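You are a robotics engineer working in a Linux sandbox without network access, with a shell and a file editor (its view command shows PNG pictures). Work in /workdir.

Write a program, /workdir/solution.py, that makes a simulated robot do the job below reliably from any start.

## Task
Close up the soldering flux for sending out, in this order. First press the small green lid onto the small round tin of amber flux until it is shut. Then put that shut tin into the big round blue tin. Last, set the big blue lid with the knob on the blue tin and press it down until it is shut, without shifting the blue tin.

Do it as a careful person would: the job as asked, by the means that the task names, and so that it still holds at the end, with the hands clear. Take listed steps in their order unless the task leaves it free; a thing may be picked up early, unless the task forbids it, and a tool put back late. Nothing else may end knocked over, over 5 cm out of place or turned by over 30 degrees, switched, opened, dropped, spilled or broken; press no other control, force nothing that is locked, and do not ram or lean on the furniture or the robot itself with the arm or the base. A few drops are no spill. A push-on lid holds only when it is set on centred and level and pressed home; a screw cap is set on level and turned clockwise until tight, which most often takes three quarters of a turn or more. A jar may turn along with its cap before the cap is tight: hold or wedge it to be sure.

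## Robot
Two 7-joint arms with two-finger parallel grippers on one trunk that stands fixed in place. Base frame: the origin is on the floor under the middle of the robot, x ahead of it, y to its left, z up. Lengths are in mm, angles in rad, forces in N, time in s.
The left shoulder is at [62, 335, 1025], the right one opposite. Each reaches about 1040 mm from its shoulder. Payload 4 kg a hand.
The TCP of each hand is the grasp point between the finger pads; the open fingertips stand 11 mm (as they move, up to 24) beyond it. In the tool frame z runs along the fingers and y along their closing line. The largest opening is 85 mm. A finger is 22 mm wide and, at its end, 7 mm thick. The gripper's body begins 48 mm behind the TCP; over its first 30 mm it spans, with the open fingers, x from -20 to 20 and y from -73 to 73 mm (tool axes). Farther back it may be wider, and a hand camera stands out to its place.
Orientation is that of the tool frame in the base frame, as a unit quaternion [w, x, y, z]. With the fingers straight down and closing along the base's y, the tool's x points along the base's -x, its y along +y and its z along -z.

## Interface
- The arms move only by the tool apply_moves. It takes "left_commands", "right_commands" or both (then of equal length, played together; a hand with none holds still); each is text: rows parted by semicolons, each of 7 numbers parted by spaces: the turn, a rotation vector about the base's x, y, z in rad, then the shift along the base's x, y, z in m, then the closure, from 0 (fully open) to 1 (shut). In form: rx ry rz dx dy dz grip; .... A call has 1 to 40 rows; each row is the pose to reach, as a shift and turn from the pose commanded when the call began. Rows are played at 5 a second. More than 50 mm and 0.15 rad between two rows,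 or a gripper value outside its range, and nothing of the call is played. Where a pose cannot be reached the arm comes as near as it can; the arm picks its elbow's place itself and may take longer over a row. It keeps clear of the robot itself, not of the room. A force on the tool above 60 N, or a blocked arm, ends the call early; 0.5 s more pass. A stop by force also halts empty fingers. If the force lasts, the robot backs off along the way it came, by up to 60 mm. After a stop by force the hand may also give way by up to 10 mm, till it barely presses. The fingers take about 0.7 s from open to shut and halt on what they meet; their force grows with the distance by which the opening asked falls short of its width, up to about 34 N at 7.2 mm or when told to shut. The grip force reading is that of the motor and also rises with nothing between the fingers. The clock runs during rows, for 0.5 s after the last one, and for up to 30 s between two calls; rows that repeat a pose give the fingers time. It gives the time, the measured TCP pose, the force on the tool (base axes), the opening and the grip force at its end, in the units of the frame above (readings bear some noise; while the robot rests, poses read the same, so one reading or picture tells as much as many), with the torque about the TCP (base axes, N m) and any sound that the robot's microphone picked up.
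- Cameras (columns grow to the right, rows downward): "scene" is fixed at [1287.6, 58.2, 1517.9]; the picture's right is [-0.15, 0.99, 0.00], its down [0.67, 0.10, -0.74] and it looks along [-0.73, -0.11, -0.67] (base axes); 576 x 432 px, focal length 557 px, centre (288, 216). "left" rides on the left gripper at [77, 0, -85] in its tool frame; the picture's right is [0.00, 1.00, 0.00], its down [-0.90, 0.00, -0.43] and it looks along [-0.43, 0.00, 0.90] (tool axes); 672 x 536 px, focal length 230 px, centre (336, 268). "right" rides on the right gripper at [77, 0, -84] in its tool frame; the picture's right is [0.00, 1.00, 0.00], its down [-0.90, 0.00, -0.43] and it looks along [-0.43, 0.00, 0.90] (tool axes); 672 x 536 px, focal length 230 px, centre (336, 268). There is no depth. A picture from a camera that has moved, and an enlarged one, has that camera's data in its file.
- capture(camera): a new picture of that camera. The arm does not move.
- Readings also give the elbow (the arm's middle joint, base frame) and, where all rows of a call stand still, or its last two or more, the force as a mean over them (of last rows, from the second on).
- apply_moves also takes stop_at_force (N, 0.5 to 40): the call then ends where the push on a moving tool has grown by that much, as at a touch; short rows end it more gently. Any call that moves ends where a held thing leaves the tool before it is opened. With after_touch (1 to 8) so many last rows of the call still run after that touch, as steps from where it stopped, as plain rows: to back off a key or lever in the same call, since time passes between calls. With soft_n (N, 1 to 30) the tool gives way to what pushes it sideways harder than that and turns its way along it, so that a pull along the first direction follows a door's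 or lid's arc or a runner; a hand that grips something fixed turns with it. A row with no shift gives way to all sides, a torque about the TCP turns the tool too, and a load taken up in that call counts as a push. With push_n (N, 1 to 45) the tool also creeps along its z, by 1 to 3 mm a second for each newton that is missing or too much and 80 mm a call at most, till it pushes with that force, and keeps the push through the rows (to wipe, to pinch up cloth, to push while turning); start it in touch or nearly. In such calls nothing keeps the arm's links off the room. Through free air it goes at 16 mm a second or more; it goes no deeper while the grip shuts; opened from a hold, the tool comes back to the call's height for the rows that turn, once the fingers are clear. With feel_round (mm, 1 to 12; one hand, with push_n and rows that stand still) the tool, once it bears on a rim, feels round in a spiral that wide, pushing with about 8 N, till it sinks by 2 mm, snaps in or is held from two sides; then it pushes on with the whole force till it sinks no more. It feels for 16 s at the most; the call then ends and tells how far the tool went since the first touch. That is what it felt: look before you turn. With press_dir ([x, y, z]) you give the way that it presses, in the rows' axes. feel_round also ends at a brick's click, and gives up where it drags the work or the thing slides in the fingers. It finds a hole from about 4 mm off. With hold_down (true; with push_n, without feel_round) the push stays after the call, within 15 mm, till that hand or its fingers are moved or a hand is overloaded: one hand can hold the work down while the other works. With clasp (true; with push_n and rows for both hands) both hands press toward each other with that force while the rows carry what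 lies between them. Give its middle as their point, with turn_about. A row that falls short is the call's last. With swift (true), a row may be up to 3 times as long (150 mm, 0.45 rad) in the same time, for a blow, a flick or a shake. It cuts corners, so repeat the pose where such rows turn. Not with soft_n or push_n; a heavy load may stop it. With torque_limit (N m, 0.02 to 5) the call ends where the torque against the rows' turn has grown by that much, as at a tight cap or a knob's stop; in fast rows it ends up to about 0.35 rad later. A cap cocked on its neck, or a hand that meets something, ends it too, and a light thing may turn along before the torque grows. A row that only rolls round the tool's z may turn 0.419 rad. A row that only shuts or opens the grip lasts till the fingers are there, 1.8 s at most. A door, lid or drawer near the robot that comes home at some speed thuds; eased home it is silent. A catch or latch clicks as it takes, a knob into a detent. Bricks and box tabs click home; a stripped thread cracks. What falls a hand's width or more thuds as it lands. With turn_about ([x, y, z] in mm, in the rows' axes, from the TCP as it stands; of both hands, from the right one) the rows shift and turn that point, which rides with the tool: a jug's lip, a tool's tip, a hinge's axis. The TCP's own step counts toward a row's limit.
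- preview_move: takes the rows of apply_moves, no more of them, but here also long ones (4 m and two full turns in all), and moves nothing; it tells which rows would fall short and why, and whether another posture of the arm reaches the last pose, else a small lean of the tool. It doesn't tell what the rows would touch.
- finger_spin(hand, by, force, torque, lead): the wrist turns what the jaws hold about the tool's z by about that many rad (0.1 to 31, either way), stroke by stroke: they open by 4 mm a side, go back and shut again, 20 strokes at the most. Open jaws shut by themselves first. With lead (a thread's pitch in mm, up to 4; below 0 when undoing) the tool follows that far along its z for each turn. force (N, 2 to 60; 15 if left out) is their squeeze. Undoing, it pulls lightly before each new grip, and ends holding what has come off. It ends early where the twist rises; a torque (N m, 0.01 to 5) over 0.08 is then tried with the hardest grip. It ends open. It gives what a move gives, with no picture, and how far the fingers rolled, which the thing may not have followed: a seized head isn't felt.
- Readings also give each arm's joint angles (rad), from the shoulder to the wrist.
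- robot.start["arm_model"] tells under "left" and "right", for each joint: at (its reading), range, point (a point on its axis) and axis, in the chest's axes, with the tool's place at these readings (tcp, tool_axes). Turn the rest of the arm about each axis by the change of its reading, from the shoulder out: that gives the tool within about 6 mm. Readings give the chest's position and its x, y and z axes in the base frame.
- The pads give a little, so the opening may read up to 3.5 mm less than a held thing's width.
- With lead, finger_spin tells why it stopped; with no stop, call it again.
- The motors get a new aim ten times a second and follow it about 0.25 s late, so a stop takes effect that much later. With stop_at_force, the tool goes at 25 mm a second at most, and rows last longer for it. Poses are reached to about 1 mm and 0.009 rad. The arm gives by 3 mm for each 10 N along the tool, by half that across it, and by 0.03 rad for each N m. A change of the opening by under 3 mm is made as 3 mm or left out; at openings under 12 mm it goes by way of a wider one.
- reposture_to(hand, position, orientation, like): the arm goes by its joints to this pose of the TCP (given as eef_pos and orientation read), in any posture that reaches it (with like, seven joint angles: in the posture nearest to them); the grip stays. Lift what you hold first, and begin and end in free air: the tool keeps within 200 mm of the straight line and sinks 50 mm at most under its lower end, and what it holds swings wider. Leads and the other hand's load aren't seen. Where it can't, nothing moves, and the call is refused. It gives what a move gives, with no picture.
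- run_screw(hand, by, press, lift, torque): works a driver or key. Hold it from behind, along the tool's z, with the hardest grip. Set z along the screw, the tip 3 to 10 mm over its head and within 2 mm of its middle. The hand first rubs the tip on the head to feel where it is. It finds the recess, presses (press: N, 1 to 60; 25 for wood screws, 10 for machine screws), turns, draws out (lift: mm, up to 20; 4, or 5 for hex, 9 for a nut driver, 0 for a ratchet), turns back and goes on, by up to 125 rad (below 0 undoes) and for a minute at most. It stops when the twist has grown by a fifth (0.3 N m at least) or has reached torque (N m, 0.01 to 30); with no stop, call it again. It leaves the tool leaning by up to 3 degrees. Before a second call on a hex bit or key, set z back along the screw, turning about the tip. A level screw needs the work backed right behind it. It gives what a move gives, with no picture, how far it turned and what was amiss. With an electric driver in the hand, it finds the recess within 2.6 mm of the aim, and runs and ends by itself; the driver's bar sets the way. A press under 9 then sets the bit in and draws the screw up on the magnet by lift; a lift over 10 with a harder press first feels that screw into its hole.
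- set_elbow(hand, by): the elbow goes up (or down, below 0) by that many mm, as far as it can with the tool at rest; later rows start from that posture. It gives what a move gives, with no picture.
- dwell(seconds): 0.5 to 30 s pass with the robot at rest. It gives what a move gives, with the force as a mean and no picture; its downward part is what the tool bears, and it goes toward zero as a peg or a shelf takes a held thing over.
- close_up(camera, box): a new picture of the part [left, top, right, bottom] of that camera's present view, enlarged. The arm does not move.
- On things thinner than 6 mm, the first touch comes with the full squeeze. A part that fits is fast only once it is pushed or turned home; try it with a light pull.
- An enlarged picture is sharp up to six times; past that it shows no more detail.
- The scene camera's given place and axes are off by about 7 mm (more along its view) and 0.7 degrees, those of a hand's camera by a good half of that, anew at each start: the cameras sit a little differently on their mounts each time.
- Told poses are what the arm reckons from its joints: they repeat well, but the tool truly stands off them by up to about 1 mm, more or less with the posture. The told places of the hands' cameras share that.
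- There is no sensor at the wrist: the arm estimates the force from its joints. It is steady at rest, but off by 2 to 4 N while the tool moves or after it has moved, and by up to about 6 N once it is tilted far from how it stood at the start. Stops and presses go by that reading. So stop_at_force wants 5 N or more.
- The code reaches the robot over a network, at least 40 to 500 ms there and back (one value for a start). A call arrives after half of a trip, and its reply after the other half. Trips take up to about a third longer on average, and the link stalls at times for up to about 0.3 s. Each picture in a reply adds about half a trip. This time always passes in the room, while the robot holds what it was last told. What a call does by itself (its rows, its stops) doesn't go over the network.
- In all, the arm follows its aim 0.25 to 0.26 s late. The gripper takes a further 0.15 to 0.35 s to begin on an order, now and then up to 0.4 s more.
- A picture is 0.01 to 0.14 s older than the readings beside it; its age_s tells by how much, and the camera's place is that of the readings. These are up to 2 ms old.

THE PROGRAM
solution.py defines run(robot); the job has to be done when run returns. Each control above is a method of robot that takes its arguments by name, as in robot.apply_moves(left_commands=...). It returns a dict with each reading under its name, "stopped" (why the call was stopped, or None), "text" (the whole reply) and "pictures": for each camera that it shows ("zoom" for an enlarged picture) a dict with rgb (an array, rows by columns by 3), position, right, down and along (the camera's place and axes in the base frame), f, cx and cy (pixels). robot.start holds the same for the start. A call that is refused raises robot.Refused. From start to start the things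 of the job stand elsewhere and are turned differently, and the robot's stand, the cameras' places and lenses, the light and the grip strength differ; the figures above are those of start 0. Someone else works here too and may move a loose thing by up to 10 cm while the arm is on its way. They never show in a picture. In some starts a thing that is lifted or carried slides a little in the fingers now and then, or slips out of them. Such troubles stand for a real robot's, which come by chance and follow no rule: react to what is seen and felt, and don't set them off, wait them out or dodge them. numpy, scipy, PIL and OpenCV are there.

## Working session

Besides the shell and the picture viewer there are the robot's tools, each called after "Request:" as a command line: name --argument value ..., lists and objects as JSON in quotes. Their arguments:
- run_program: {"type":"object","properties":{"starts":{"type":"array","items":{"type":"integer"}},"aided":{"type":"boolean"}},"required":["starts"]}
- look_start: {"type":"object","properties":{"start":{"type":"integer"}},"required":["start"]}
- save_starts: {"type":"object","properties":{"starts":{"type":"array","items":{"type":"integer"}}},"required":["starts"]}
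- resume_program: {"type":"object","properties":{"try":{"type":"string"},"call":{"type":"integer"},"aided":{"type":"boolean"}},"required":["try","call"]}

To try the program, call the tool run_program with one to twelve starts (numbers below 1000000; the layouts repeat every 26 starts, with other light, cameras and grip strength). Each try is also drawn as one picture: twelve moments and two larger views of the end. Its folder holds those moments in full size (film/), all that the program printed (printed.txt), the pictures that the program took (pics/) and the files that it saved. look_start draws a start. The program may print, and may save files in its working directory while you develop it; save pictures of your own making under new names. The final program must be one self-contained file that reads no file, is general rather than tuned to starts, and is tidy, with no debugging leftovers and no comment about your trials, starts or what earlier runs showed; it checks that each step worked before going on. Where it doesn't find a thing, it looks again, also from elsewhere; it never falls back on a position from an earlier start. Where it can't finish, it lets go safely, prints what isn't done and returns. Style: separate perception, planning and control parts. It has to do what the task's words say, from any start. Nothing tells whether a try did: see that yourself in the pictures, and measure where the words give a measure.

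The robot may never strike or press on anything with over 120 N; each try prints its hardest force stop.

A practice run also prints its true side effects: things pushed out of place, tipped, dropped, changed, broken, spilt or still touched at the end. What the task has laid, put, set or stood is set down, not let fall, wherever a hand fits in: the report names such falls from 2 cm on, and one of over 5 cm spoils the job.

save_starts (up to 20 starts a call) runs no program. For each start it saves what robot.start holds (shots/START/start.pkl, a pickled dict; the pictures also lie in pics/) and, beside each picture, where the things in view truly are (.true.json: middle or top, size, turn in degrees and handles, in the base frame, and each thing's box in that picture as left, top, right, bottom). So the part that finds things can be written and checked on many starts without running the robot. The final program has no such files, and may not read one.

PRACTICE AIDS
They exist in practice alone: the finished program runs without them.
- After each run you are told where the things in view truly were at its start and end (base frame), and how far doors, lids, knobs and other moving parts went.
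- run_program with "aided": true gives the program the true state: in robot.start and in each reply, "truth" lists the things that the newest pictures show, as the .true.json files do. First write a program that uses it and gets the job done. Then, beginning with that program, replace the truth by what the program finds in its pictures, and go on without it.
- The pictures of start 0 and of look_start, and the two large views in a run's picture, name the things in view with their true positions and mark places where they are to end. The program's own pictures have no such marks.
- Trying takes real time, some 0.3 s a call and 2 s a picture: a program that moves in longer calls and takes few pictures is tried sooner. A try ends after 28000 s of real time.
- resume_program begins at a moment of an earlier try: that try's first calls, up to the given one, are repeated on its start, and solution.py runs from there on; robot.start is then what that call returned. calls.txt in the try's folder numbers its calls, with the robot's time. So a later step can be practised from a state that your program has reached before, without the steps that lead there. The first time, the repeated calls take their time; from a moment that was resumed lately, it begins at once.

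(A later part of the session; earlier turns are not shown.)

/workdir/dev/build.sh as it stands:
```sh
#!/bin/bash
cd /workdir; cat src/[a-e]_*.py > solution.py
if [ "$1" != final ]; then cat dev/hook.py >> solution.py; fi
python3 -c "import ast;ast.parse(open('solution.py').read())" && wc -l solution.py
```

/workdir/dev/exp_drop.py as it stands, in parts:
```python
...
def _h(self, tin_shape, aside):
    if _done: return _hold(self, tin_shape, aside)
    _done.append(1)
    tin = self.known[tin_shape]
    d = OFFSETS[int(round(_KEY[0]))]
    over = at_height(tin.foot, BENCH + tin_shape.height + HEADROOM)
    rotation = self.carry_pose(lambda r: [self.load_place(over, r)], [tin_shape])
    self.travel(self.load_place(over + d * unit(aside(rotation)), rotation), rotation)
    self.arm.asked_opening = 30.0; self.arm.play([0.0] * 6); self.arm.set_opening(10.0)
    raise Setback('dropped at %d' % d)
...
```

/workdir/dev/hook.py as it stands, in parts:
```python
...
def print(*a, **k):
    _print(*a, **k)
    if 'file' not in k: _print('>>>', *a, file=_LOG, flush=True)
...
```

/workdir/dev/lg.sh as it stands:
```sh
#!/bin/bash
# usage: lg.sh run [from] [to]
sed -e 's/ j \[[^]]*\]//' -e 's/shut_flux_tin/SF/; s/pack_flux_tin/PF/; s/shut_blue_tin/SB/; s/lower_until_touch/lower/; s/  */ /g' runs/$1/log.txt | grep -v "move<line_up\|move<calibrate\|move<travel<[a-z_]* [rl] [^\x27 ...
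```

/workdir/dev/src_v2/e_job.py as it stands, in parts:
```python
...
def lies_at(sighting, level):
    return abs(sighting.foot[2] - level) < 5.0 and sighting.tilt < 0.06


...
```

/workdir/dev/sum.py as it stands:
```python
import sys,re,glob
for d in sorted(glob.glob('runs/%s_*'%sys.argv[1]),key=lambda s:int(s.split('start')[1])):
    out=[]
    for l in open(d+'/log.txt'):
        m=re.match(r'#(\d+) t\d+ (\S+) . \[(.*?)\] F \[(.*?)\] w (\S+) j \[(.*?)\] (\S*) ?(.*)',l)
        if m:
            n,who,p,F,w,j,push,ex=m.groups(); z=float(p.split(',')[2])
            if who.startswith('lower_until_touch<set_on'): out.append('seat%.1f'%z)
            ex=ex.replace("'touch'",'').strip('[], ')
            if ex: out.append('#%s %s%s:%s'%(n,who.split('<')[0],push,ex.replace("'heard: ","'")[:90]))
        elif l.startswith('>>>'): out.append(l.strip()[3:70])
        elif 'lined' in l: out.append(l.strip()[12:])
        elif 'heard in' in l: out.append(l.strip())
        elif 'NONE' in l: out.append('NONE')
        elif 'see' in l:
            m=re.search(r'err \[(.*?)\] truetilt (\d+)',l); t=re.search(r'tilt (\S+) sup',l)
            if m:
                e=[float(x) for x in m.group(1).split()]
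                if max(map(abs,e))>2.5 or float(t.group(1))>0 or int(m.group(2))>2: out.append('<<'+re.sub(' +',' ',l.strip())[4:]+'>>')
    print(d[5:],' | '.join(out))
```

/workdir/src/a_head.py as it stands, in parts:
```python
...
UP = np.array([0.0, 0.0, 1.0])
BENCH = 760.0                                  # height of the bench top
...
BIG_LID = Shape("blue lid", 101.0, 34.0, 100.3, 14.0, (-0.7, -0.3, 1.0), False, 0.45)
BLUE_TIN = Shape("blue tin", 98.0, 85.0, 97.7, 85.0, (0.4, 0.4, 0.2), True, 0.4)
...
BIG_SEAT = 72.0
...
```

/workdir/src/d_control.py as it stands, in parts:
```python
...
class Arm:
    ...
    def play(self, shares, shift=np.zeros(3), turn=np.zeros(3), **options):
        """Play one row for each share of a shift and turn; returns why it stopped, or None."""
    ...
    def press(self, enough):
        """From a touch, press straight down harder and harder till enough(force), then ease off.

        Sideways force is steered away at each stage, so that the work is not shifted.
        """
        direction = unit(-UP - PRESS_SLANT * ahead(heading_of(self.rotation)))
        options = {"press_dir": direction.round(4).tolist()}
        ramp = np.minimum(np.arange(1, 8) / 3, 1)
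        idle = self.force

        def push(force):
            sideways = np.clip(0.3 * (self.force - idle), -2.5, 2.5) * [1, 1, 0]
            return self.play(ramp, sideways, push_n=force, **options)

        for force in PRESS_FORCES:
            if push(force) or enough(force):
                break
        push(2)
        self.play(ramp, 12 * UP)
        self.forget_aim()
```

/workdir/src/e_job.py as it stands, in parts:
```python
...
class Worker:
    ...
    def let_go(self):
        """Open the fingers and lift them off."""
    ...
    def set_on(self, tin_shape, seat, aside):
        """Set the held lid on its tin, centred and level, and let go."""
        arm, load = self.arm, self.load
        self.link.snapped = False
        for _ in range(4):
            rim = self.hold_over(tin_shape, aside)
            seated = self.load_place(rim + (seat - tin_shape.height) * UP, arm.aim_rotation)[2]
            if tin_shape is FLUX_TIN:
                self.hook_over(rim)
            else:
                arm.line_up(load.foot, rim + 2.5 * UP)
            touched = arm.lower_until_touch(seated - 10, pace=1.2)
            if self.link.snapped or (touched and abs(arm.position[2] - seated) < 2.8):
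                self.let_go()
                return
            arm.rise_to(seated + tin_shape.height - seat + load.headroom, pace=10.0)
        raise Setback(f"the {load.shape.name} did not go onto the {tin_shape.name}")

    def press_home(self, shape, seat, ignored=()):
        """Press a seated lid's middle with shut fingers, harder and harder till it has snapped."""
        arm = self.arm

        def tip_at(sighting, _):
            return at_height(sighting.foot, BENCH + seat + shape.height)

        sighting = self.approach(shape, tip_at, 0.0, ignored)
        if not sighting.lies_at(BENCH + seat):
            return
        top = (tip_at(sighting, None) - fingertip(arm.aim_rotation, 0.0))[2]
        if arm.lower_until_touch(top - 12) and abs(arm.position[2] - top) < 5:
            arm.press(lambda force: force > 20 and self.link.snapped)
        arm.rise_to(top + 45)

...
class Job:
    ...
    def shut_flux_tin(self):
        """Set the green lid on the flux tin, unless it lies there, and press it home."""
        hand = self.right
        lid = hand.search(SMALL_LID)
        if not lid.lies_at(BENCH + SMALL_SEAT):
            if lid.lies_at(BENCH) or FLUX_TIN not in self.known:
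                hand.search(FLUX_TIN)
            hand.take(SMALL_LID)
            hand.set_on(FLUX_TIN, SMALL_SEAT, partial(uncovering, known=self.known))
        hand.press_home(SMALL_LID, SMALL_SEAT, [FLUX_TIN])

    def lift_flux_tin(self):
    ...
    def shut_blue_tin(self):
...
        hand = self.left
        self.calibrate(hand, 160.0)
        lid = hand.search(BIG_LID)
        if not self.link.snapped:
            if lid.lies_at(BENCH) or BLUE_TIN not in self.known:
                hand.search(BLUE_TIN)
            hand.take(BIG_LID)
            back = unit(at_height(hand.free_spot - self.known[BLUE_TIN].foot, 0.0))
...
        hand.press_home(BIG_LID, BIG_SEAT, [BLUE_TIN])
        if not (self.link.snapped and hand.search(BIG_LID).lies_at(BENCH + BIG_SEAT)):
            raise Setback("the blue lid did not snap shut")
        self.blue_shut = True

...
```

```bash
cd /workdir && python3 dev/sum.py 028 | cut -c1-900; for s in 15 7 10 11 12 2; do echo == $s; grep "hold_over.*flux tin\|hold_over green\|go_over<lift_flux\|go_over<lower_into\|travel<hold_over r" runs/028_start$s/log.txt | sed -e 's/ j \[[^]]*\]//; s/  */ /g' | cut -c1-140; done; dev/lg.sh 028_start12 | tail -22
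```

```text
028_start2 seat796.0 | #57 push17:'snap' | <<look<search<shut_blue_tin blue lid [739.96 298.93 759.88] tilt 0.7 sup 1.00 err [-0.04 -1.07 -0.12] truetilt 0>> |  [-0.06 -0.23 -1.03] | seat877.2 | #138 set_opening:'snap' |  All three steps are done.
028_start7 seat794.7 | #58 push24:'snap' | #120 move:'stopped in row 13 (left hand): the held thing left the tool; the commanded pose is now th |  Setback: the left hand was stopped on its way (stopped in row 13 ( | <<check_load<load_dip<hold_over blue lid [691.95 133.64 877.41] tilt 3.4 sup 0.70 err [-0.05 1.64 0.41] truetilt 4>> | <<check_load<load_dip<hold_over blue lid [693.75 -8.72 878.57] tilt 3.2 sup 0.70 err [-0.25 1.28 0.57] truetilt 3>> | <<check_load<load_dip<hold_over blue lid [692.28 130.32 878.52] tilt 0.6 sup 0.70 err [-0.72 0.32 0.52] truetilt 0>> |  [-0.25  0.27  0.31] | seat877.1 | #170 lower_until_touch:'snap' |  All three steps are done.
028_start10 seat796.3 | #57 push17:'snap' |  [ 0.03  0.14 -0.53] | seat877.0 | #132 set_opening:'snap' |  All three steps are done.
028_start11 seat796.2 | #58 push24:'snap' |  [-0.05  0.12 -0.07] | seat875.8 | #134 lower_until_touch:'snap' |  All three steps are done.
028_start12 seat796.1 | #57 push17:'snap' |  [-0.16  0.04 -0.6 ] | seat875.9 | #134 lower_until_touch:'snap' | <<look<search<approach blue lid [655.67 -2.04 829.72] tilt 0.6 sup 0.70 err [ 0.67 -0.04 -0.28] truetilt 0>> | <<look<search<shut_blue_tin blue lid [655.88 -1.82 829.63] tilt 0.6 sup 0.70 err [ 0.88 0.18 -0.37] truetilt 0>> |  All three steps are done.
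028_start15 seat795.4 | #58 push24:'snap' | <<look<search<shut_blue_tin blue lid [690.04 348.18 758.93] tilt 0.6 sup 1.00 err [ 0.04 -1.82 -1.07] truetilt 0>> |  [-0.08  1.15 -0.05] | seat877.4 | #138 set_opening:'snap' |  All three steps are done.
== 15
 see look<hold_over<set_on flux tin [ 580.79 -165.82 760.54] tilt 0.0 sup 0.98 err [-0.21 -0.82 0.54] truetilt 0
 see check_load<load_dip<hold_over green lid [ 582.26 -242.93 800.37] tilt 0.0 sup 0.95 err [-0.74 -0.93 0.37] truetilt 0
 see check_load<load_dip<hold_over green lid [ 580.65 -166.44 800.44] tilt 0.0 sup 0.97 err [-0.35 -0.44 0.44] truetilt 0
#76 t157 move<go_over<lift_flux_tin r [581.3, -243.5, 805.0] F [-1.3, 0.2, -3.3] w 59.1 
#78 t162 move<go_over<lower_into_blue_tin r [689.9, -96.4, 805.0] F [0.3, -0.3, -0.1] w 59.1 
== 7
 see look<hold_over<set_on flux tin [ 596.41 -195.53 760.34] tilt 0.0 sup 0.93 err [-0.59 1.47 0.34] truetilt 0
 see check_load<load_dip<hold_over green lid [ 602.12 -277.25 800.35] tilt 0.0 sup 0.96 err [-0.88 1.75 0.35] truetilt 0
 see check_load<load_dip<hold_over green lid [ 596.48 -195.94 800.58] tilt 0.0 sup 1.00 err [-0.52 1.06 0.58] truetilt 0
#76 t145 move<go_over<lift_flux_tin r [601.3, -276.7, 804.1] F [0.1, 0.7, -1.9] w 59.2 
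#78 t149 move<go_over<lower_into_blue_tin r [692.7, -197.2, 803.9] F [-0.7, -1.3, 0.0] w 59.2 
== 10
 see look<hold_over<set_on flux tin [ 637.58 -100.38 760.76] tilt 0.0 sup 0.97 err [-0.42 0.62 0.76] truetilt 0
 see check_load<load_dip<hold_over green lid [ 617.08 -153.89 799.71] tilt 0.0 sup 0.99 err [-0.92 1.11 0.71] truetilt 0
 see check_load<load_dip<hold_over green lid [ 637.23 -100.56 800.22] tilt 0.0 sup 1.00 err [-0.77 0.44 0.22] truetilt 0
#76 t132 move<go_over<lift_flux_tin r [609.3, -144.1, 805.8] F [0.5, -0.6, 1.8] w 58.4 
#78 t135 move<go_over<lower_into_blue_tin r [708.7, -137.5, 805.4] F [0.8, -0.3, 2.5] w 58.4 
== 11
 see look<hold_over<set_on flux tin [ 590.8 -119.33 760.57] tilt 0.0 sup 0.95 err [ 0.8 -0.33 0.57] truetilt 0
 see check_load<load_dip<hold_over green lid [ 597.84 -195.61 800.61] tilt 0.0 sup 0.97 err [ 0.84 -0.61 0.61] truetilt 0
 see check_load<load_dip<hold_over green lid [ 590.49 -119.31 800.21] tilt 0.0 sup 0.99 err [ 0.49 -0.31 0.21] truetilt 0
#76 t129 move<go_over<lift_flux_tin r [597.0, -196.6, 804.7] F [1.8, 0.5, -1.5] w 58.3 
#78 t132 move<go_over<lower_into_blue_tin r [680.7, -139.8, 804.8] F [1.1, 0.3, -2.4] w 58.3 
== 12
 see look<hold_over<set_on flux tin [ 598.51 -201.67 760.34] tilt 0.0 sup 0.93 err [0.51 0.33 0.34] truetilt 0
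 see check_load<load_dip<hold_over green lid [ 594.44 -277.84 800.18] tilt 0.0 sup 0.95 err [0.44 0.16 0.18] truetilt 0
 see check_load<load_dip<hold_over green lid [ 598.79 -201.89 800.63] tilt 0.0 sup 0.95 err [ 0.79 0.11 -0.37] truetilt 0
#76 t137 move<go_over<lift_flux_tin r [586.1, -271.1, 804.7] F [-1.1, 1.3, -1.6] w 58.8 
#78 t140 move<go_over<lower_into_blue_tin r [655.6, -187.1, 805.0] F [-1.3, -0.1, -1.4] w 58.8 
== 2
 see look<hold_over<set_on flux tin [ 811.45 -386.69 761.3 ] tilt 0.0 sup 0.81 err [ 0.45 -0.69 1.3 ] truetilt 0
 see check_load<load_dip<hold_over green lid [ 766.49 -383.4 799.9 ] tilt 0.0 sup 0.92 err [ 0.49 -0.4 0.9 ] truetilt 0
 see check_load<load_dip<hold_over green lid [ 811.44 -386.88 800.37] tilt 0.0 sup 0.91 err [ 0.44 -0.88 1.37] truetilt 0
#76 t141 move<go_over<lift_flux_tin r [767.4, -384.0, 805.8] F [0.8, 0.5, -1.4] w 58.0 
#78 t146 move<go_over<lower_into_blue_tin r [728.8, -161.0, 805.3] F [1.9, 0.0, -1.7] w 58.0 
#115 t211 lower<take<SB l [689.2, 299.4, 802.6] F [-0.4, -1.5, 0.9] w 46.2 ['touch']
#116 t212 move<take<SB l [689.6, 300.4, 804.8] F [-0.7, -0.9, -0.2] w 46.2 
 see check_load<take<SB blue lid [690.59 299.77 759.69] tilt 0.0 sup 0.68 err [ 0.59 -0.23 -0.31] truetilt 0
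#121 t222 move<go_over<travel l [671.4, 140.3, 923.3] F [-1.4, -0.8, -4.1] w 21.1 
 see look<hold_over<set_on blue tin [655.86 -0.72 759.2 ] tilt 0.0 sup 0.65 err [ 0.86 -0.72 -0.3 ] truetilt 0
 see check_load<load_dip<hold_over blue lid [672.6 140.51 878.92] tilt 0.0 sup 0.68 err [ 0.6 0.51 -0.08] truetilt 0
#126 t227 move<hold_over<set_on l [654.7, -0.5, 922.6] F [-2.4, -0.5, -1.5] w 21.1 
 see check_load<load_dip<hold_over blue lid [656. -0.58 878. ] tilt 0.0 sup 0.68 err [1. 0.42 0. ] truetilt 0
 lined up err [-0.16 0.04 -0.6 ]
#134 t241 lower<set_on<SB l [654.7, -0.2, 875.9] F [1.5, 0.4, -2.6] w 21.1 ['heard: snap', 'touch']
#139 t249 move<go_over<travel l [655.7, 0.5, 938.5] F [-0.9, -2.9, -0.5] w 0.0 
 see look<search<approach blue lid [655.67 -2.04 829.72] tilt 0.6 sup 0.70 err [ 0.67 -0.04 -0.28] truetilt 0
#142 t253 move<approach<press_home l [655.5, -1.9, 898.6] F [-2.1, -2.9, -1.5] w 0.0 
#143 t255 lower<press_home<SB l [655.6, -2.2, 890.6] F [-1.8, -3.1, -0.6] w 0.0 ['touch']
#144 t257 push<press<press_home l [655.3, -2.1, 890.5] F [-1.9, -2.4, 10.6] w 0.0 10 
#145 t259 push<press<press_home l [655.1, -1.9, 890.4] F [-3.0, -3.3, 17.8] w 0.0 17 
#146 t261 push<press<press_home l [654.9, -1.8, 890.1] F [-2.8, -2.0, 24.9] w 0.0 24 
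#147 t263 push<press<press_home l [655.3, -2.0, 890.4] F [0.3, -2.8, 1.9] w 0.0 2 
#148 t265 press<press_home<SB l [654.3, -1.4, 899.3] F [-0.4, -2.4, -0.6] w 0.0 
 see look<search<SB blue lid [655.88 -1.82 829.63] tilt 0.6 sup 0.70 err [ 0.88 0.18 -0.37] truetilt 0
#152 t270 recover l [653.7, -1.0, 937.7] F [-0.3, -4.3, -1.3] w 0.0 
>>> All three steps are done.
```

```bash
cd /workdir && grep "^#13[5-8] " runs/028_start2/log.txt | sed -e 's/ j \[[^]]*\]//' | cut -c1-150; grep "^#13[5-8] " runs/028_start15/log.txt | sed -e 's/ j \[[^]]*\]//' | cut -c1-150; cat > solution.py <<'EOF'
import numpy as np
def run(robot):
    def mv(rows, g, **kw):
        r = robot.apply_moves(left_commands=";".join("0 0 0 %.5f %.5f %.5f %.3f" % (x/1000, y/1000, z/1000, g) for x, y, z in rows), **kw)
        t = {k['name']: k for k in r.get('truth') or []}
        print(kw.get('push_n'), r['left_eef_pos'], r['left_contact_force'], r['left_moment'], r['left_gripper_width'], [l for l in r['text'].splitlines() if 'heard' in l], r['stopped'] and r['stopped'][:30], t.get('lid', {}).get('foot_top_z'), t.get('lid', {}).get('tilt'), t.get('spares tin', {}).get('centre'))
        return r
    g = 1 - 10 / 85
    mv([(0, 0, 0)] * 7, g)
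    for f in (3, 6, 10, 15, 20, 28, 2):
        mv([(0, 0, 0)] * 7, g, push_n=f, press_dir=[-0.25, 0.11, -0.96])
    mv([(0, 0, 0)] * 5, 1 - 46 / 85)
    mv([(0, 0, 0)] * 5, g)
    for k in range(5):
        mv([(0, 0, 1.1)] * 4, g)
EOF
```

```text
#135 t250 move<line_up<_l l [726.7, 27.9, 894.1] F [0.6, 0.0, -1.2] w 21.2  
#136 t251 move<line_up<_l l [727.1, 27.5, 890.3] F [0.9, 0.8, -0.9] w 21.2  
#137 t255 lower_until_touch<set_on<shut_blue_tin l [727.1, 27.9, 877.2] F [-0.1, 0.5, 1.4] w 21.2  ['touch']
#138 t257 set_opening<let_go<set_on l [727.1, 27.9, 877.2] F [0.5, 0.0, 0.7] w 46.1  ['heard: snap']
#135 t274 move<line_up<_l l [689.3, 92.2, 895.1] F [-1.1, -0.2, -1.6] w 21.3  
#136 t276 move<line_up<_l l [689.2, 93.9, 892.4] F [-1.0, -0.9, -1.0] w 21.3  
#137 t280 lower_until_touch<set_on<shut_blue_tin l [689.3, 93.3, 877.4] F [-0.1, 0.6, 0.7] w 21.3  ['touch']
#138 t283 set_opening<let_go<set_on l [689.4, 93.4, 877.5] F [0.4, 0.4, -0.1] w 45.6  ['heard: snap']
```

Request:
resume_program --try "028_start2" --call 137 --aided true

```text
start 2: the program ran to its end; ended at 285 s after 15 calls; force stops 0; side effects: none; picture: runs/029_start2/film.png
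truly, at the start (base frame, mm): flux tin middle [811.0, -386.0, 769.0], turned 126.0 degrees; spares tin middle [728.0, 28.0, 802.0], turned -39.0 degrees; lid middle [740.0, 300.0, 777.0], turned -90.0 degrees
truly, at the end (base frame, mm): flux tin middle [737.0, 32.0, 773.0], turned 165.0 degrees; spares tin middle [728.0, 27.0, 802.0], turned -39.0 degrees; lid middle [728.0, 27.0, 851.0], turned -111.0 degrees; red meter lead middle [903.0, 103.0, 763.0]; red meter probe middle [999.0, 125.0, 766.0], turned 180.0 degrees; new power switch button middle [946.0, -165.0, 765.0], slid to -0.0 (shut 0.0, open 3.0); torch charging plug middle [688.0, -651.0, 797.0], turned -90.0 degrees; torch slider middle [631.0, -655.0, 792.0], slid to 0.0 (shut 0.0, open 7.0); voltmeter dial middle [986.0, 200.0, 793.0], turned to 0.0 degrees (shut 0.0, open 90.0); new power switch middle [957.0, -178.0, 766.0], turned 130.0 degrees; yellow torch middle [649.0, -655.0, 775.0], turned -90.0 degrees; blue voltmeter middle [1000.0, 200.0, 774.0], turned -90.0 degrees; new power switch button middle [1024.0, -100.0, 765.0], slid to -0.0 (shut 0.0, open 3.0); black meter lead middle [925.0, 283.0, 763.0]; new power switch middle [1034.0, -112.0, 766.0], turned 130.0 degrees; teal cross screwdriver middle [1043.0, -138.0, 774.0], turned 38.0 degrees
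truly, parts that move: torch slider slides from 0 (shut) to 7 (open) mm: 0 at the start, 0 to 0 on the way, 0 at the end; soldering iron switch turns from -12 (shut) to 12 (open) degrees: -12 at the start, -12 to -12 on the way, -12 at the end; power strip switch turns from -12 (shut) to 12 (open) degrees: 12 at the start, 12 to 12 on the way, 12 at the end; new power switch button slides from 0 (shut) to 3 (open) mm: -0 at the start, -0 to -0 on the way, -0 at the end; voltmeter dial turns from 0 (shut) to 90 (open) degrees: 0 at the start, 0 to 0 on the way, 0 at the end
None [727.4, 28.0, 877.3] [0.0, 0.3, 1.1] [-0.08, 0.2, 0.03] 21.2 [] None [832.0, 866.0] 0 [728.0, 28.0, 802.0]
3 [727.3, 28.1, 877.3] [0.6, -0.1, 1.7] [-0.08, 0.17, 0.02] 21.2 [] None [832.0, 866.0] 0 [728.0, 28.0, 802.0]
6 [727.0, 27.8, 877.2] [0.6, 0.5, 4.5] [-0.07, 0.21, 0.02] 21.2 [] None [832.0, 866.0] 0 [728.0, 28.0, 802.0]
10 [726.8, 28.3, 875.9] [0.3, 0.4, 8.3] [0.03, 0.22, 0.09] 21.2 ['heard: snap'] None [831.0, 865.0] 0 [728.0, 28.0, 802.0]
15 [726.7, 28.3, 875.9] [-0.4, 0.7, 14.1] [0.05, 0.21, 0.09] 21.2 [] None [831.0, 865.0] 0 [728.0, 28.0, 802.0]
20 [726.5, 28.4, 875.8] [0.8, -0.1, 19.1] [-0.03, 0.2, 0.09] 21.2 [] None [831.0, 865.0] 0 [728.0, 28.0, 802.0]
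28 [726.4, 28.5, 875.6] [1.2, -0.1, 27.6] [-0.03, 0.22, 0.07] 21.2 [] None [831.0, 865.0] 0 [728.0, 28.0, 802.0]
2 [726.9, 28.2, 875.7] [1.0, 0.4, 3.1] [0.05, 0.07, 0.14] 21.2 [] None [831.0, 865.0] 0 [728.0, 28.0, 802.0]
None [726.7, 28.2, 874.8] [0.6, 0.1, 0.7] [0.08, 0.25, 0.01] 46.1 [] None [831.0, 865.0] 0 [728.0, 28.0, 802.0]
None [727.0, 27.8, 876.1] [1.2, -1.0, 3.3] [0.11, 0.23, -0.05] 21.2 [] None [831.0, 865.0] 0 [728.0, 27.0, 802.0]
None [727.0, 27.8, 876.1] [1.5, -0.5, 1.4] [0.09, 0.22, -0.08] 21.2 [] None [831.0, 865.0] 0 [728.0, 27.0, 802.0]
None [727.0, 27.8, 876.1] [1.3, -0.3, -1.1] [0.07, 0.25, -0.07] 21.2 [] None [831.0, 865.0] 0 [728.0, 27.0, 802.0]
None [727.0, 27.8, 877.7] [0.0, -0.8, -0.9] [0.29, 0.12, -0.02] 21.2 ['heard: pop'] None [833.0, 867.0] 0 [728.0, 27.0, 802.0]
None [726.9, 27.8, 878.8] [0.1, -0.7, -1.0] [0.27, 0.12, -0.02] 21.2 [] None [834.0, 868.0] 0 [728.0, 27.0, 802.0]
None [727.0, 27.6, 879.7] [0.1, -0.7, -0.9] [0.28, 0.12, -0.03] 21.2 [] None [835.0, 868.0] 0 [728.0, 27.0, 802.0]
```

```bash
cd /workdir && python3 - <<'EOF'
def sub(p, a, b):
    s=open(p).read(); assert s.count(a)==1,(p,a); open(p,'w').write(s.replace(a,b))
J='src/e_job.py'; D='src/d_control.py'
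sub(D,'''        push(2)
        self.play(ramp, 12 * UP)
''','''        push(2)
''')
sub(J,'''        """Set the held lid on its tin, centred and level, and let go."""''','''        """Set the held lid on its tin, centred and level."""''')
sub(J,'''                self.let_go()
                return
''','''                return
''')
sub(J,'''    def press_home(self, shape, seat, ignored=()):
        """Press a seated lid's middle with shut fingers, harder and harder till it has snapped."""
''','''    def press_shut(self):
        """Press the lid under the hand, firmly at the least, and harder till it has snapped."""
        self.arm.press(lambda force: force > 20 and self.link.snapped)

    def press_home(self, shape, seat, ignored=()):
        """Press the middle of a lid that lies on its tin, with shut fingers."""
''')
sub(J,'''            arm.press(lambda force: force > 20 and self.link.snapped)
        arm.rise_to''','''            self.press_shut()
        arm.rise_to''')
sub(J,'''partial(uncovering, known=self.known))
''','''partial(uncovering, known=self.known))
            hand.let_go()
''')
sub(J,'''        if not self.link.snapped:
            if lid.lies_at(BENCH) or BLUE''','''        if self.link.snapped:
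            hand.press_home(BIG_LID, BIG_SEAT, [BLUE_TIN])
        else:
            if lid.lies_at(BENCH) or BLUE''')
sub(J,'''140 * back)
        hand.press_home(BIG_LID, BIG_SEAT, [BLUE_TIN])
''','''140 * back)
            hand.press_shut()
            hand.let_go()
''')
EOF
dev/build.sh; sed -n '/def shut_blue_tin/,/blue_shut = True/p' src/e_job.py
```

```text
1257 solution.py
    def shut_blue_tin(self):
        """The last step: set the big lid on the blue tin and press it home."""
        hand = self.left
        self.calibrate(hand, 160.0)
        lid = hand.search(BIG_LID)
        if self.link.snapped:
            hand.press_home(BIG_LID, BIG_SEAT, [BLUE_TIN])
        else:
            if lid.lies_at(BENCH) or BLUE_TIN not in self.known:
                hand.search(BLUE_TIN)
            hand.take(BIG_LID)
            back = unit(at_height(hand.free_spot - self.known[BLUE_TIN].foot, 0.0))
            hand.set_on(BLUE_TIN, BIG_SEAT, lambda *_: 140 * back)
            hand.press_shut()
            hand.let_go()
        if not (self.link.snapped and hand.search(BIG_LID).lies_at(BENCH + BIG_SEAT)):
            raise Setback("the blue lid did not snap shut")
        self.blue_shut = True
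```

Request:
run_program --starts '[17,38,16,13,5,26]' --aided true

```text
start 17: the program ran to its end; ended at 300 s after 143 calls; force stops 0; side effects: none; picture: runs/030_start17/film.png
truly, at the start (base frame, mm): flux tin middle [710.0, -300.0, 769.0], turned -25.0 degrees; spares tin middle [697.0, 76.0, 802.0], turned -76.0 degrees; lid middle [690.0, 350.0, 777.0], turned -90.0 degrees; torch slider middle [581.0, -605.0, 792.0], slid to 0.0 (shut 0.0, open 7.0); soldering iron switch middle [599.0, -685.0, 800.0], turned to -12.0 degrees (shut -12.0, open 12.0); yellow torch middle [599.0, -605.0, 775.0], turned -90.0 degrees; torch charging plug middle [638.0, -601.0, 797.0], turned -90.0 degrees; soldering iron plug middle [603.0, -758.0, 810.0], turned -90.0 degrees
truly, at the end (base frame, mm): spares tin middle [697.0, 75.0, 802.0], turned -76.0 degrees; lid middle [697.0, 75.0, 848.0], turned -115.0 degrees; torch charging plug middle [638.0, -601.0, 797.0], turned -90.0 degrees; torch slider middle [581.0, -605.0, 792.0], slid to 0.0 (shut 0.0, open 7.0); yellow torch middle [599.0, -605.0, 775.0], turned -90.0 degrees; six volt battery middle [865.0, 495.0, 813.0], turned -93.0 degrees; soldering iron switch middle [599.0, -685.0, 800.0], turned to -12.0 degrees (shut -12.0, open 12.0); power strip switch middle [690.0, -685.0, 800.0], turned to 12.0 degrees (shut -12.0, open 12.0); black meter lead middle [875.0, 333.0, 763.0]; worn power switch button middle [931.0, -478.0, 807.0], slid to -0.0 (shut 0.0, open 3.0); worn power switch middle [939.0, -464.0, 805.0], turned -118.0 degrees; power strip cord middle [795.0, -685.0, 790.0]; charger lead middle [865.0, -611.0, 778.0]; fan bottom plate middle [954.0,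 -364.0, 787.0], turned -68.0 degrees; soldering iron plug middle [603.0, -758.0, 810.0], turned -90.0 degrees; red battery connector middle [961.0, -372.0, 807.0], turned -68.0 degrees
truly, parts that move: torch slider slides from 0 (shut) to 7 (open) mm: 0 at the start, 0 to 0 on the way, 0 at the end; soldering iron switch turns from -12 (shut) to 12 (open) degrees: -12 at the start, -12 to -12 on the way, -12 at the end; voltmeter dial turns from 0 (shut) to 90 (open) degrees: 0 at the start, 0 to 0 on the way, 0 at the end; power strip switch turns from -12 (shut) to 12 (open) degrees: 12 at the start, 12 to 12 on the way, 12 at the end; new power switch button slides from 0 (shut) to 3 (open) mm: -0 at the start, -0 to -0 on the way, -0 at the end; worn power switch button slides from 0 (shut) to 3 (open) mm: -0 at the start, -0 to -0 on the way, -0 at the end
All three steps are done.

start 38: the program ran to its end; ended at 302 s after 185 calls; force stops 0; side effects: none; picture: runs/030_start38/film.png
truly, at the start (base frame, mm): flux tin middle [598.0, -202.0, 769.0], turned 19.0 degrees; spares tin middle [655.0, 0.0, 802.0], turned -87.0 degrees; lid middle [690.0, 300.0, 777.0], turned -90.0 degrees
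truly, at the end (base frame, mm): spares tin middle [655.0, 0.0, 802.0], turned -87.0 degrees; lid middle [655.0, 0.0, 848.0], turned -117.0 degrees; torch charging plug middle [638.0, -651.0, 797.0], turned -90.0 degrees; six volt battery middle [865.0, 445.0, 813.0], turned -93.0 degrees; torch slider middle [581.0, -655.0, 792.0], slid to 0.0 (shut 0.0, open 7.0); yellow torch middle [599.0, -655.0, 775.0], turned -90.0 degrees; black meter lead middle [875.0, 283.0, 763.0]; soldering iron switch middle [599.0, -735.0, 800.0], turned to -12.0 degrees (shut -12.0, open 12.0); power strip switch middle [690.0, -735.0, 800.0], turned to 12.0 degrees (shut -12.0, open 12.0); worn power switch button middle [931.0, -528.0, 807.0], slid to -0.0 (shut 0.0, open 3.0); worn power switch middle [939.0, -514.0, 805.0], turned -118.0 degrees; fan bottom plate middle [954.0, -414.0, 787.0], turned -68.0 degrees; red battery connector middle [961.0, -422.0, 807.0], turned -68.0 degrees; red battery wire middle [973.0, -410.0, 815.0]; black battery wire middle [961.0, -389.0, 796.0]; fan control board middle [969.0, -479.0, 807.0], turned -118.0 degrees
truly, parts that move: voltmeter dial turns from 0 (shut) to 90 (open) degrees: 0 at the start, 0 to 0 on the way, 0 at the end; torch slider slides from 0 (shut) to 7 (open) mm: 0 at the start, 0 to 0 on the way, 0 at the end; soldering iron switch turns from -12 (shut) to 12 (open) degrees: -12 at the start, -12 to -12 on the way, -12 at the end; power strip switch turns from -12 (shut) to 12 (open) degrees: 12 at the start, 12 to 12 on the way, 12 at the end; new power switch button slides from 0 (shut) to 3 (open) mm: -0 at the start, -0 to -0 on the way, -0 at the end; worn power switch button slides from 0 (shut) to 3 (open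) mm: -0 at the start, -0 to -0 on the way, -0 at the end; brass wool slides from 0 (shut) to 11 (open) mm: -0 at the start, -0 to -0 on the way, -0 at the end
Setback: the left hand was stopped on its way (stopped in row 7 (left hand): the held thing left the tool; the commanded pose is now the measured one).
Setback: the left hand was stopped on its way (stopped in row 10 (left hand): the held thing left the tool; the commanded pose is now the measured one).
All three steps are done.

start 16: the program ran to its end; ended at 266 s after 146 calls; force stops 0; side effects: none; picture: runs/030_start16/film.png
truly, at the start (base frame, mm): flux tin middle [662.0, -239.0, 769.0], turned 99.0 degrees; spares tin middle [663.0, 3.0, 802.0], turned -84.0 degrees; lid middle [690.0, 300.0, 777.0], turned -90.0 degrees
truly, at the end (base frame, mm): spares tin middle [663.0, 3.0, 802.0], turned -84.0 degrees; lid middle [663.0, 3.0, 848.0], turned -116.0 degrees; torch charging plug middle [638.0, -651.0, 797.0], turned -90.0 degrees; six volt battery middle [865.0, 445.0, 813.0], turned -93.0 degrees; torch slider middle [581.0, -655.0, 792.0], slid to 0.0 (shut 0.0, open 7.0); yellow torch middle [599.0, -655.0, 775.0], turned -90.0 degrees; six volt battery middle [925.0, 441.0, 813.0], turned -89.0 degrees; black meter lead middle [875.0, 283.0, 763.0]; soldering iron switch middle [599.0, -735.0, 800.0], turned to -12.0 degrees (shut -12.0, open 12.0); power strip switch middle [690.0, -735.0, 800.0], turned to 12.0 degrees (shut -12.0, open 12.0); worn power switch button middle [931.0, -528.0, 807.0], slid to -0.0 (shut 0.0, open 3.0); worn power switch middle [939.0, -514.0, 805.0], turned -118.0 degrees; fan bottom plate middle [954.0, -414.0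, 787.0], turned -68.0 degrees; red battery connector middle [961.0, -422.0, 807.0], turned -68.0 degrees; red battery wire middle [973.0, -410.0, 815.0]; black battery wire middle [961.0, -389.0, 796.0]
truly, parts that move: voltmeter dial turns from 0 (shut) to 90 (open) degrees: 0 at the start, 0 to 0 on the way, 0 at the end; torch slider slides from 0 (shut) to 7 (open) mm: 0 at the start, 0 to 0 on the way, 0 at the end; soldering iron switch turns from -12 (shut) to 12 (open) degrees: -12 at the start, -12 to -12 on the way, -12 at the end; power strip switch turns from -12 (shut) to 12 (open) degrees: 12 at the start, 12 to 12 on the way, 12 at the end; new power switch button slides from 0 (shut) to 3 (open) mm: -0 at the start, -0 to -0 on the way, -0 at the end; worn power switch button slides from 0 (shut) to 3 (open) mm: -0 at the start, -0 to -0 on the way, -0 at the end; brass wool slides from 0 (shut) to 11 (open) mm: -0 at the start, -0 to -0 on the way, -0 at the end
All three steps are done.

start 13: the program ran to its end; ended at 265 s after 146 calls; force stops 0; side effects: none; picture: runs/030_start13/film.png
truly, at the start (base frame, mm): flux tin middle [728.0, -110.0, 769.0], turned -16.0 degrees; spares tin middle [763.0, 96.0, 802.0], turned -155.0 degrees; lid middle [790.0, 350.0, 777.0], turned -90.0 degrees
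truly, at the end (base frame, mm): spares tin middle [763.0, 96.0, 802.0], turned -155.0 degrees; lid middle [763.0, 96.0, 848.0], turned -110.0 degrees; torch slider middle [681.0, -605.0, 792.0], slid to 0.0 (shut 0.0, open 7.0); torch charging plug middle [738.0, -601.0, 797.0], turned -90.0 degrees; yellow torch middle [699.0, -605.0, 775.0], turned -90.0 degrees; soldering iron switch middle [699.0, -685.0, 800.0], turned to -12.0 degrees (shut -12.0, open 12.0); power strip switch middle [791.0, -685.0, 800.0], turned to 12.0 degrees (shut -12.0, open 12.0); soldering iron plug middle [703.0, -758.0, 810.0], turned -90.0 degrees; power strip plug middle [793.0, -758.0, 810.0], turned -90.0 degrees; black meter lead middle [975.0, 333.0, 763.0]; power strip cord middle [895.0, -685.0, 790.0]
truly, parts that move: torch slider slides from 0 (shut) to 7 (open) mm: 0 at the start, 0 to 0 on the way, 0 at the end; soldering iron switch turns from -12 (shut) to 12 (open) degrees: -12 at the start, -12 to -12 on the way, -12 at the end; power strip switch turns from -12 (shut) to 12 (open) degrees: 12 at the start, 12 to 12 on the way, 12 at the end; new power switch button slides from 0 (shut) to 3 (open) mm: -0 at the start, -0 to -0 on the way, -0 at the end; voltmeter dial turns from 0 (shut) to 90 (open) degrees: 0 at the start, 0 to 0 on the way, 0 at the end
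All three steps are done.

start 5: the program ran to its end; ended at 252 s after 143 calls; force stops 0; side effects: none; picture: runs/030_start5/film.png
truly, at the start (base frame, mm): flux tin middle [811.0, -357.0, 769.0], turned -74.0 degrees; spares tin middle [759.0, 33.0, 802.0], turned 96.0 degrees; lid middle [790.0, 300.0, 777.0], turned -90.0 degrees
truly, at the end (base frame, mm): spares tin middle [759.0, 34.0, 802.0], turned 97.0 degrees; lid middle [759.0, 35.0, 847.0], turned -110.0 degrees; torch slider middle [681.0, -655.0, 792.0], slid to 0.0 (shut 0.0, open 7.0); torch charging plug middle [738.0, -651.0, 797.0], turned -90.0 degrees; yellow torch middle [699.0, -655.0, 775.0], turned -90.0 degrees; soldering iron switch middle [699.0, -735.0, 800.0], turned to -12.0 degrees (shut -12.0, open 12.0); power strip switch middle [791.0, -735.0, 800.0], turned to 12.0 degrees (shut -12.0, open 12.0); soldering iron plug middle [703.0, -808.0, 810.0], turned -90.0 degrees
truly, parts that move: torch slider slides from 0 (shut) to 7 (open) mm: 0 at the start, 0 to 0 on the way, 0 at the end; soldering iron switch turns from -12 (shut) to 12 (open) degrees: -12 at the start, -12 to -12 on the way, -12 at the end; power strip switch turns from -12 (shut) to 12 (open) degrees: 12 at the start, 12 to 12 on the way, 12 at the end; new power switch button slides from 0 (shut) to 3 (open) mm: -0 at the start, -0 to -0 on the way, -0 at the end; voltmeter dial turns from 0 (shut) to 90 (open) degrees: 0 at the start, 0 to 0 on the way, 0 at the end; worn power switch button slides from 0 (shut) to 3 (open) mm: -0 at the start, -0 to -0 on the way, -0 at the end; brass wool slides from 0 (shut) to 11 (open) mm: -0 at the start, -0 to -0 on the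 way, -0 at the end
All three steps are done.

start 26: the program ran to its end; ended at 251 s after 146 calls; force stops 0; side effects: none; picture: runs/030_start26/film.png
truly, at the start (base frame, mm): flux tin middle [690.0, -241.0, 769.0], turned 52.0 degrees; spares tin middle [711.0, -64.0, 802.0], turned 17.0 degrees; lid middle [740.0, 250.0, 777.0], turned -90.0 degrees
truly, at the end (base frame, mm): spares tin middle [711.0, -64.0, 802.0], turned 17.0 degrees; lid middle [711.0, -64.0, 848.0], turned -115.0 degrees; six volt battery middle [915.0, 395.0, 813.0], turned -93.0 degrees; torch charging plug middle [688.0, -701.0, 797.0], turned -90.0 degrees; torch slider middle [631.0, -705.0, 792.0], slid to 0.0 (shut 0.0, open 7.0); yellow torch middle [649.0, -705.0, 775.0], turned -90.0 degrees; six volt battery middle [975.0, 391.0, 813.0], turned -89.0 degrees; soldering iron switch middle [649.0, -785.0, 800.0], turned to -12.0 degrees (shut -12.0, open 12.0); black meter lead middle [925.0, 233.0, 763.0]; fan bottom plate middle [1004.0, -464.0, 787.0], turned -68.0 degrees; power strip switch middle [740.0, -785.0, 800.0], turned to 12.0 degrees (shut -12.0, open 12.0); red battery connector middle [1011.0, -472.0, 807.0], turned -68.0 degrees; worn power switch button middle [981.0, -578.0, 807.0], slid to -0.0 (shut 0.0, open 3.0); worn power switch middle [989.0, -564.0, 805.0], turned -118.0 degrees; black battery wire middle [1011.0, -439.0, 796.0]
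truly, parts that move: torch slider slides from 0 (shut) to 7 (open) mm: 0 at the start, 0 to 0 on the way, 0 at the end; soldering iron switch turns from -12 (shut) to 12 (open) degrees: -12 at the start, -12 to -12 on the way, -12 at the end; power strip switch turns from -12 (shut) to 12 (open) degrees: 12 at the start, 12 to 12 on the way, 12 at the end; new power switch button slides from 0 (shut) to 3 (open) mm: -0 at the start, -0 to -0 on the way, -0 at the end; worn power switch button slides from 0 (shut) to 3 (open) mm: -0 at the start, -0 to -0 on the way, -0 at the end; fan speed slider slides from 0 (shut) to 5 (open) mm: 0 at the start, 0 to 0 on the way, 0 at the end; voltmeter dial turns from 0 (shut) to 90 (open) degrees: 0 at the start, 0 to 0 on the way, 0 at the end; brass wool slides from 0 (shut) to 11 (open) mm: -0 at the start, -0 to -0 on the way, -0 at the end
All three steps are done.
```

```bash
cd /workdir && python3 dev/sum.py 030 | sed 's/<<[^>]*>> | //g' | cut -c1-600; for s in 17 38 16 13 5 26; do echo == $s; grep "push<press<press_shut l\|set_on<shut_blue\|lined\|let_go<shut_blue" runs/030_start$s/log.txt | sed -e 's/ j \[[^]]*\]//; s/  */ /g' | cut -c1-130 | tail -9; done
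```

```text
030_start5 seat796.3 | #57 push17:'snap' |  [0.08 0.02 0.51] | seat877.3 | #134 push10:'snap' |  All three steps are done.
030_start13 seat795.1 | #57 push17:'snap' |  [-0.14  0.07 -0.14] | seat876.9 | #137 push10:'snap' |  All three steps are done.
030_start16 seat796.6 | #57 push17:'snap' |  [ 0.68 -0.09  0.28] | seat877.0 | #137 push10:'snap' |  All three steps are done.
030_start17 seat795.7 | #58 push24:'snap' |  [ 0.06 -0.28 -0.19] | seat876.2 | #133 lower_until_touch:'snap' |  All three steps are done.
030_start26 seat796.0 | #58 push24:'snap' |  [-0.06 -0.08 -0.06] | seat876.3 | #137 push10:'snap' |  All three steps are done.
030_start38 seat796.6 | #57 push17:'snap' | #120 move:'stopped in row 7 (left hand): the held thing left the tool; the commanded pose is now the |  Setback: the left hand was stopped on its way (stopped in row 7 (l | #139 move:'stopped in row 10 (left hand): the held thing left the tool; the commanded pose is now th |  Setback: the left hand was stopped on its way (stopped in row 10 ( |  [ 0.19  0.02 -0.41] | seat878.7 | #175 lower_until_touch:'snap' |  All three steps are done.
== 17
 lined up err [ 0.06 -0.28 -0.19]
#133 t276 lower_until_touch<set_on<shut_blue_tin l [695.4, 75.5, 876.2] F [0.9, 0.2, -2.2] w 20.3 ['heard: snap', 'touch']
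#134 t279 push<press<press_shut l [695.0, 75.4, 876.2] F [1.1, 1.6, 8.9] w 20.3 10 
#135 t281 push<press<press_shut l [695.1, 75.3, 876.0] F [2.8, 0.2, 15.4] w 20.3 17 
#136 t283 push<press<press_shut l [695.0, 75.3, 875.9] F [-0.7, 0.7, 24.3] w 20.3 24 
#137 t286 push<press<press_shut l [695.4, 75.1, 875.9] F [1.7, -0.9, 2.0] w 20.3 2 
#138 t289 set_opening<let_go<shut_blue_tin l [695.3, 75.1, 876.0] F [0.7, -1.7, -0.7] w 46.4 
== 38
 lined up err [ 0.19 0.02 -0.41]
#175 t282 lower_until_touch<set_on<shut_blue_tin l [654.3, -1.3, 878.7] F [-0.9, 0.3, -0.6] w 20.5 ['heard: snap', 'touch']
#176 t284 push<press<press_shut l [654.1, -1.3, 878.7] F [0.6, -0.1, 9.5] w 20.5 10 
#177 t286 push<press<press_shut l [653.9, -1.2, 878.6] F [-1.8, 0.9, 17.0] w 20.5 17 
#178 t288 push<press<press_shut l [653.8, -0.9, 878.7] F [-1.0, -0.3, 23.6] w 20.5 24 
#179 t290 push<press<press_shut l [654.1, -1.2, 878.7] F [-0.3, -0.2, 2.6] w 20.5 2 
#180 t293 set_opening<let_go<shut_blue_tin l [654.2, -1.2, 878.7] F [-1.7, -0.6, 0.1] w 46.4 
== 16
 lined up err [ 0.68 -0.09 0.28]
#136 t244 lower_until_touch<set_on<shut_blue_tin l [660.2, 4.3, 877.0] F [-1.7, -1.0, 0.4] w 20.8 ['touch']
#137 t246 push<press<press_shut l [659.7, 4.4, 875.8] F [-2.5, -0.7, 10.0] w 20.8 10 ['heard: snap']
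#138 t248 push<press<press_shut l [659.6, 4.5, 875.8] F [-2.2, -0.2, 16.4] w 20.8 17 
#139 t250 push<press<press_shut l [659.5, 4.6, 875.7] F [-1.8, -0.6, 24.4] w 20.8 24 
#140 t252 push<press<press_shut l [659.8, 4.4, 875.8] F [-0.3, -1.5, 2.3] w 20.8 2 
#141 t255 set_opening<let_go<shut_blue_tin l [659.8, 4.4, 875.9] F [-0.3, -0.7, 0.4] w 46.4 
== 13
 lined up err [-0.14 0.07 -0.14]
#136 t244 lower_until_touch<set_on<shut_blue_tin l [758.8, 96.6, 876.9] F [0.8, 1.9, 1.1] w 21.3 ['touch']
#137 t246 push<press<press_shut l [758.1, 96.7, 875.4] F [2.6, 1.9, 7.9] w 21.3 10 ['heard: snap']
#138 t248 push<press<press_shut l [757.9, 96.8, 875.3] F [3.3, 2.2, 16.1] w 21.3 17 
#139 t250 push<press<press_shut l [757.8, 96.9, 875.2] F [1.6, 2.9, 23.9] w 21.3 24 
#140 t252 push<press<press_shut l [758.2, 96.7, 875.3] F [-1.5, 1.1, 2.3] w 21.3 2 
#141 t255 set_opening<let_go<shut_blue_tin l [758.2, 96.7, 875.4] F [0.7, 1.8, 0.0] w 45.6 
== 5
 lined up err [0.08 0.02 0.51]
#133 t232 lower_until_touch<set_on<shut_blue_tin l [757.8, 33.0, 877.3] F [0.2, -1.9, 1.8] w 21.2 ['touch']
#134 t234 push<press<press_shut l [757.2, 33.5, 876.1] F [1.7, 0.3, 8.0] w 21.2 10 ['heard: snap']
#135 t236 push<press<press_shut l [757.1, 33.6, 876.1] F [0.4, -0.3, 16.4] w 21.2 17 
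#136 t238 push<press<press_shut l [756.9, 33.7, 875.9] F [1.3, -1.2, 22.6] w 21.2 24 
#137 t240 push<press<press_shut l [757.3, 33.5, 876.0] F [-0.9, -1.8, 2.2] w 21.2 2 
#138 t242 set_opening<let_go<shut_blue_tin l [757.6, 34.4, 876.0] F [1.9, 0.3, 0.6] w 46.1 
== 26
 lined up err [-0.06 -0.08 -0.06]
#136 t230 lower_until_touch<set_on<shut_blue_tin l [710.4, -63.6, 876.3] F [-2.2, -1.2, 1.9] w 20.9 ['touch']
#137 t232 push<press<press_shut l [709.9, -63.1, 875.1] F [-2.8, -0.1, 8.3] w 20.9 10 ['heard: snap']
#138 t234 push<press<press_shut l [709.7, -63.0, 875.0] F [-0.8, -1.2, 16.4] w 20.9 17 
#139 t236 push<press<press_shut l [709.6, -62.9, 874.9] F [-2.5, -0.8, 23.9] w 20.9 24 
#140 t238 push<press<press_shut l [709.9, -63.2, 875.0] F [-1.5, -1.1, 2.6] w 20.9 2 
#141 t240 set_opening<let_go<shut_blue_tin l [710.2, -63.2, 874.5] F [-2.2, -0.5, 1.8] w 46.1 
```

```bash
cd /workdir && cat dev/exp_green.py; sed -i 's/tin_shape.height + HEADROOM/tin_shape.height + self.load.headroom/; s/unit(aside(rotation))/unit(aside(over, rotation))/' dev/exp_drop.py; dev/build.sh && cat dev/exp_drop.py >> solution.py
```

```text
# ---- experiment: let the green lid fall at an offset from the flux tin's middle, then the shut tin into the blue one
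_look = Worker.look
def _lk(self, shape, near=None, span=250.0):
    v0 = Camera.view
    def v(cam):
        x = v0(cam); _SEEN.append(dict(shape=shape.name, view=x.__dict__, wide=x.__dict__, guess=None, true=_TRUE.get(_N[shape.name]), who='look', n=cam.link.robot.n)); return x
    Camera.view = v
    try: return _look(self, shape, near, span)
    finally: Camera.view = v0
Worker.look = _lk
def _idx(known): return min(range(len(TINS)), key=lambda i: apart(TINS[i], known[BLUE_TIN].foot))
_hold = Worker.hold_over; _done = []
def _h(self, tin_shape, aside):
    if _done: return _hold(self, tin_shape, aside)
    _done.append(1)
    tin = self.known[tin_shape]; d = OFFSETS[_idx(self.known)]
    over = at_height(tin.foot, BENCH + tin_shape.height + HEADROOM)
    rotation = self.carry_pose(lambda r: [self.load_place(over, r)], [tin_shape])
    self.travel(self.load_place(over + d * unit(aside(rotation)), rotation), rotation)
    self.arm.set_opening(66.0); self.arm.set_opening(46.0)
    raise Setback('dropped lid at %d' % d)
Worker.hold_over = _h
_pack = Job.lower_into_blue_tin; _done2 = []
def _p(self):
    if _done2: return _pack(self)
    _done2.append(1)
    hand = self.right; tin = self.known[BLUE_TIN]
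    d = OFFSETS2[_idx(self.known)]
    over = at_height(tin.foot, BENCH + 16 + 85 + HEADROOM)
    rotation = hand.carry_pose(lambda r: [hand.load_place(over, r)])
    hand.travel(hand.load_place(over + d * unit(at_height(hand.arm.aim - over, 0)), rotation), rotation)
    hand.arm.set_opening(66.0); hand.arm.set_opening(46.0)
    raise Setback('dropped tin at %d' % d)
Job.lower_into_blue_tin = _p
def _jr(self):
    self.prepare()
    self.persist(self.right, self.pack_flux_tin, lambda: self.flux_packed)
Job.run = _jr
ATTEMPTS = 6
TINS = [(711, -64), (728, 28), (759, 33), (686, 69), (733, 2), (742, -35)]   # starts 0 2 5 6 8 1
OFFSETS = [48, 38, 29, 20, 10, 3]
OFFSETS2 = [55, 40, 20, 30, -10, 30]
1257 solution.py
```

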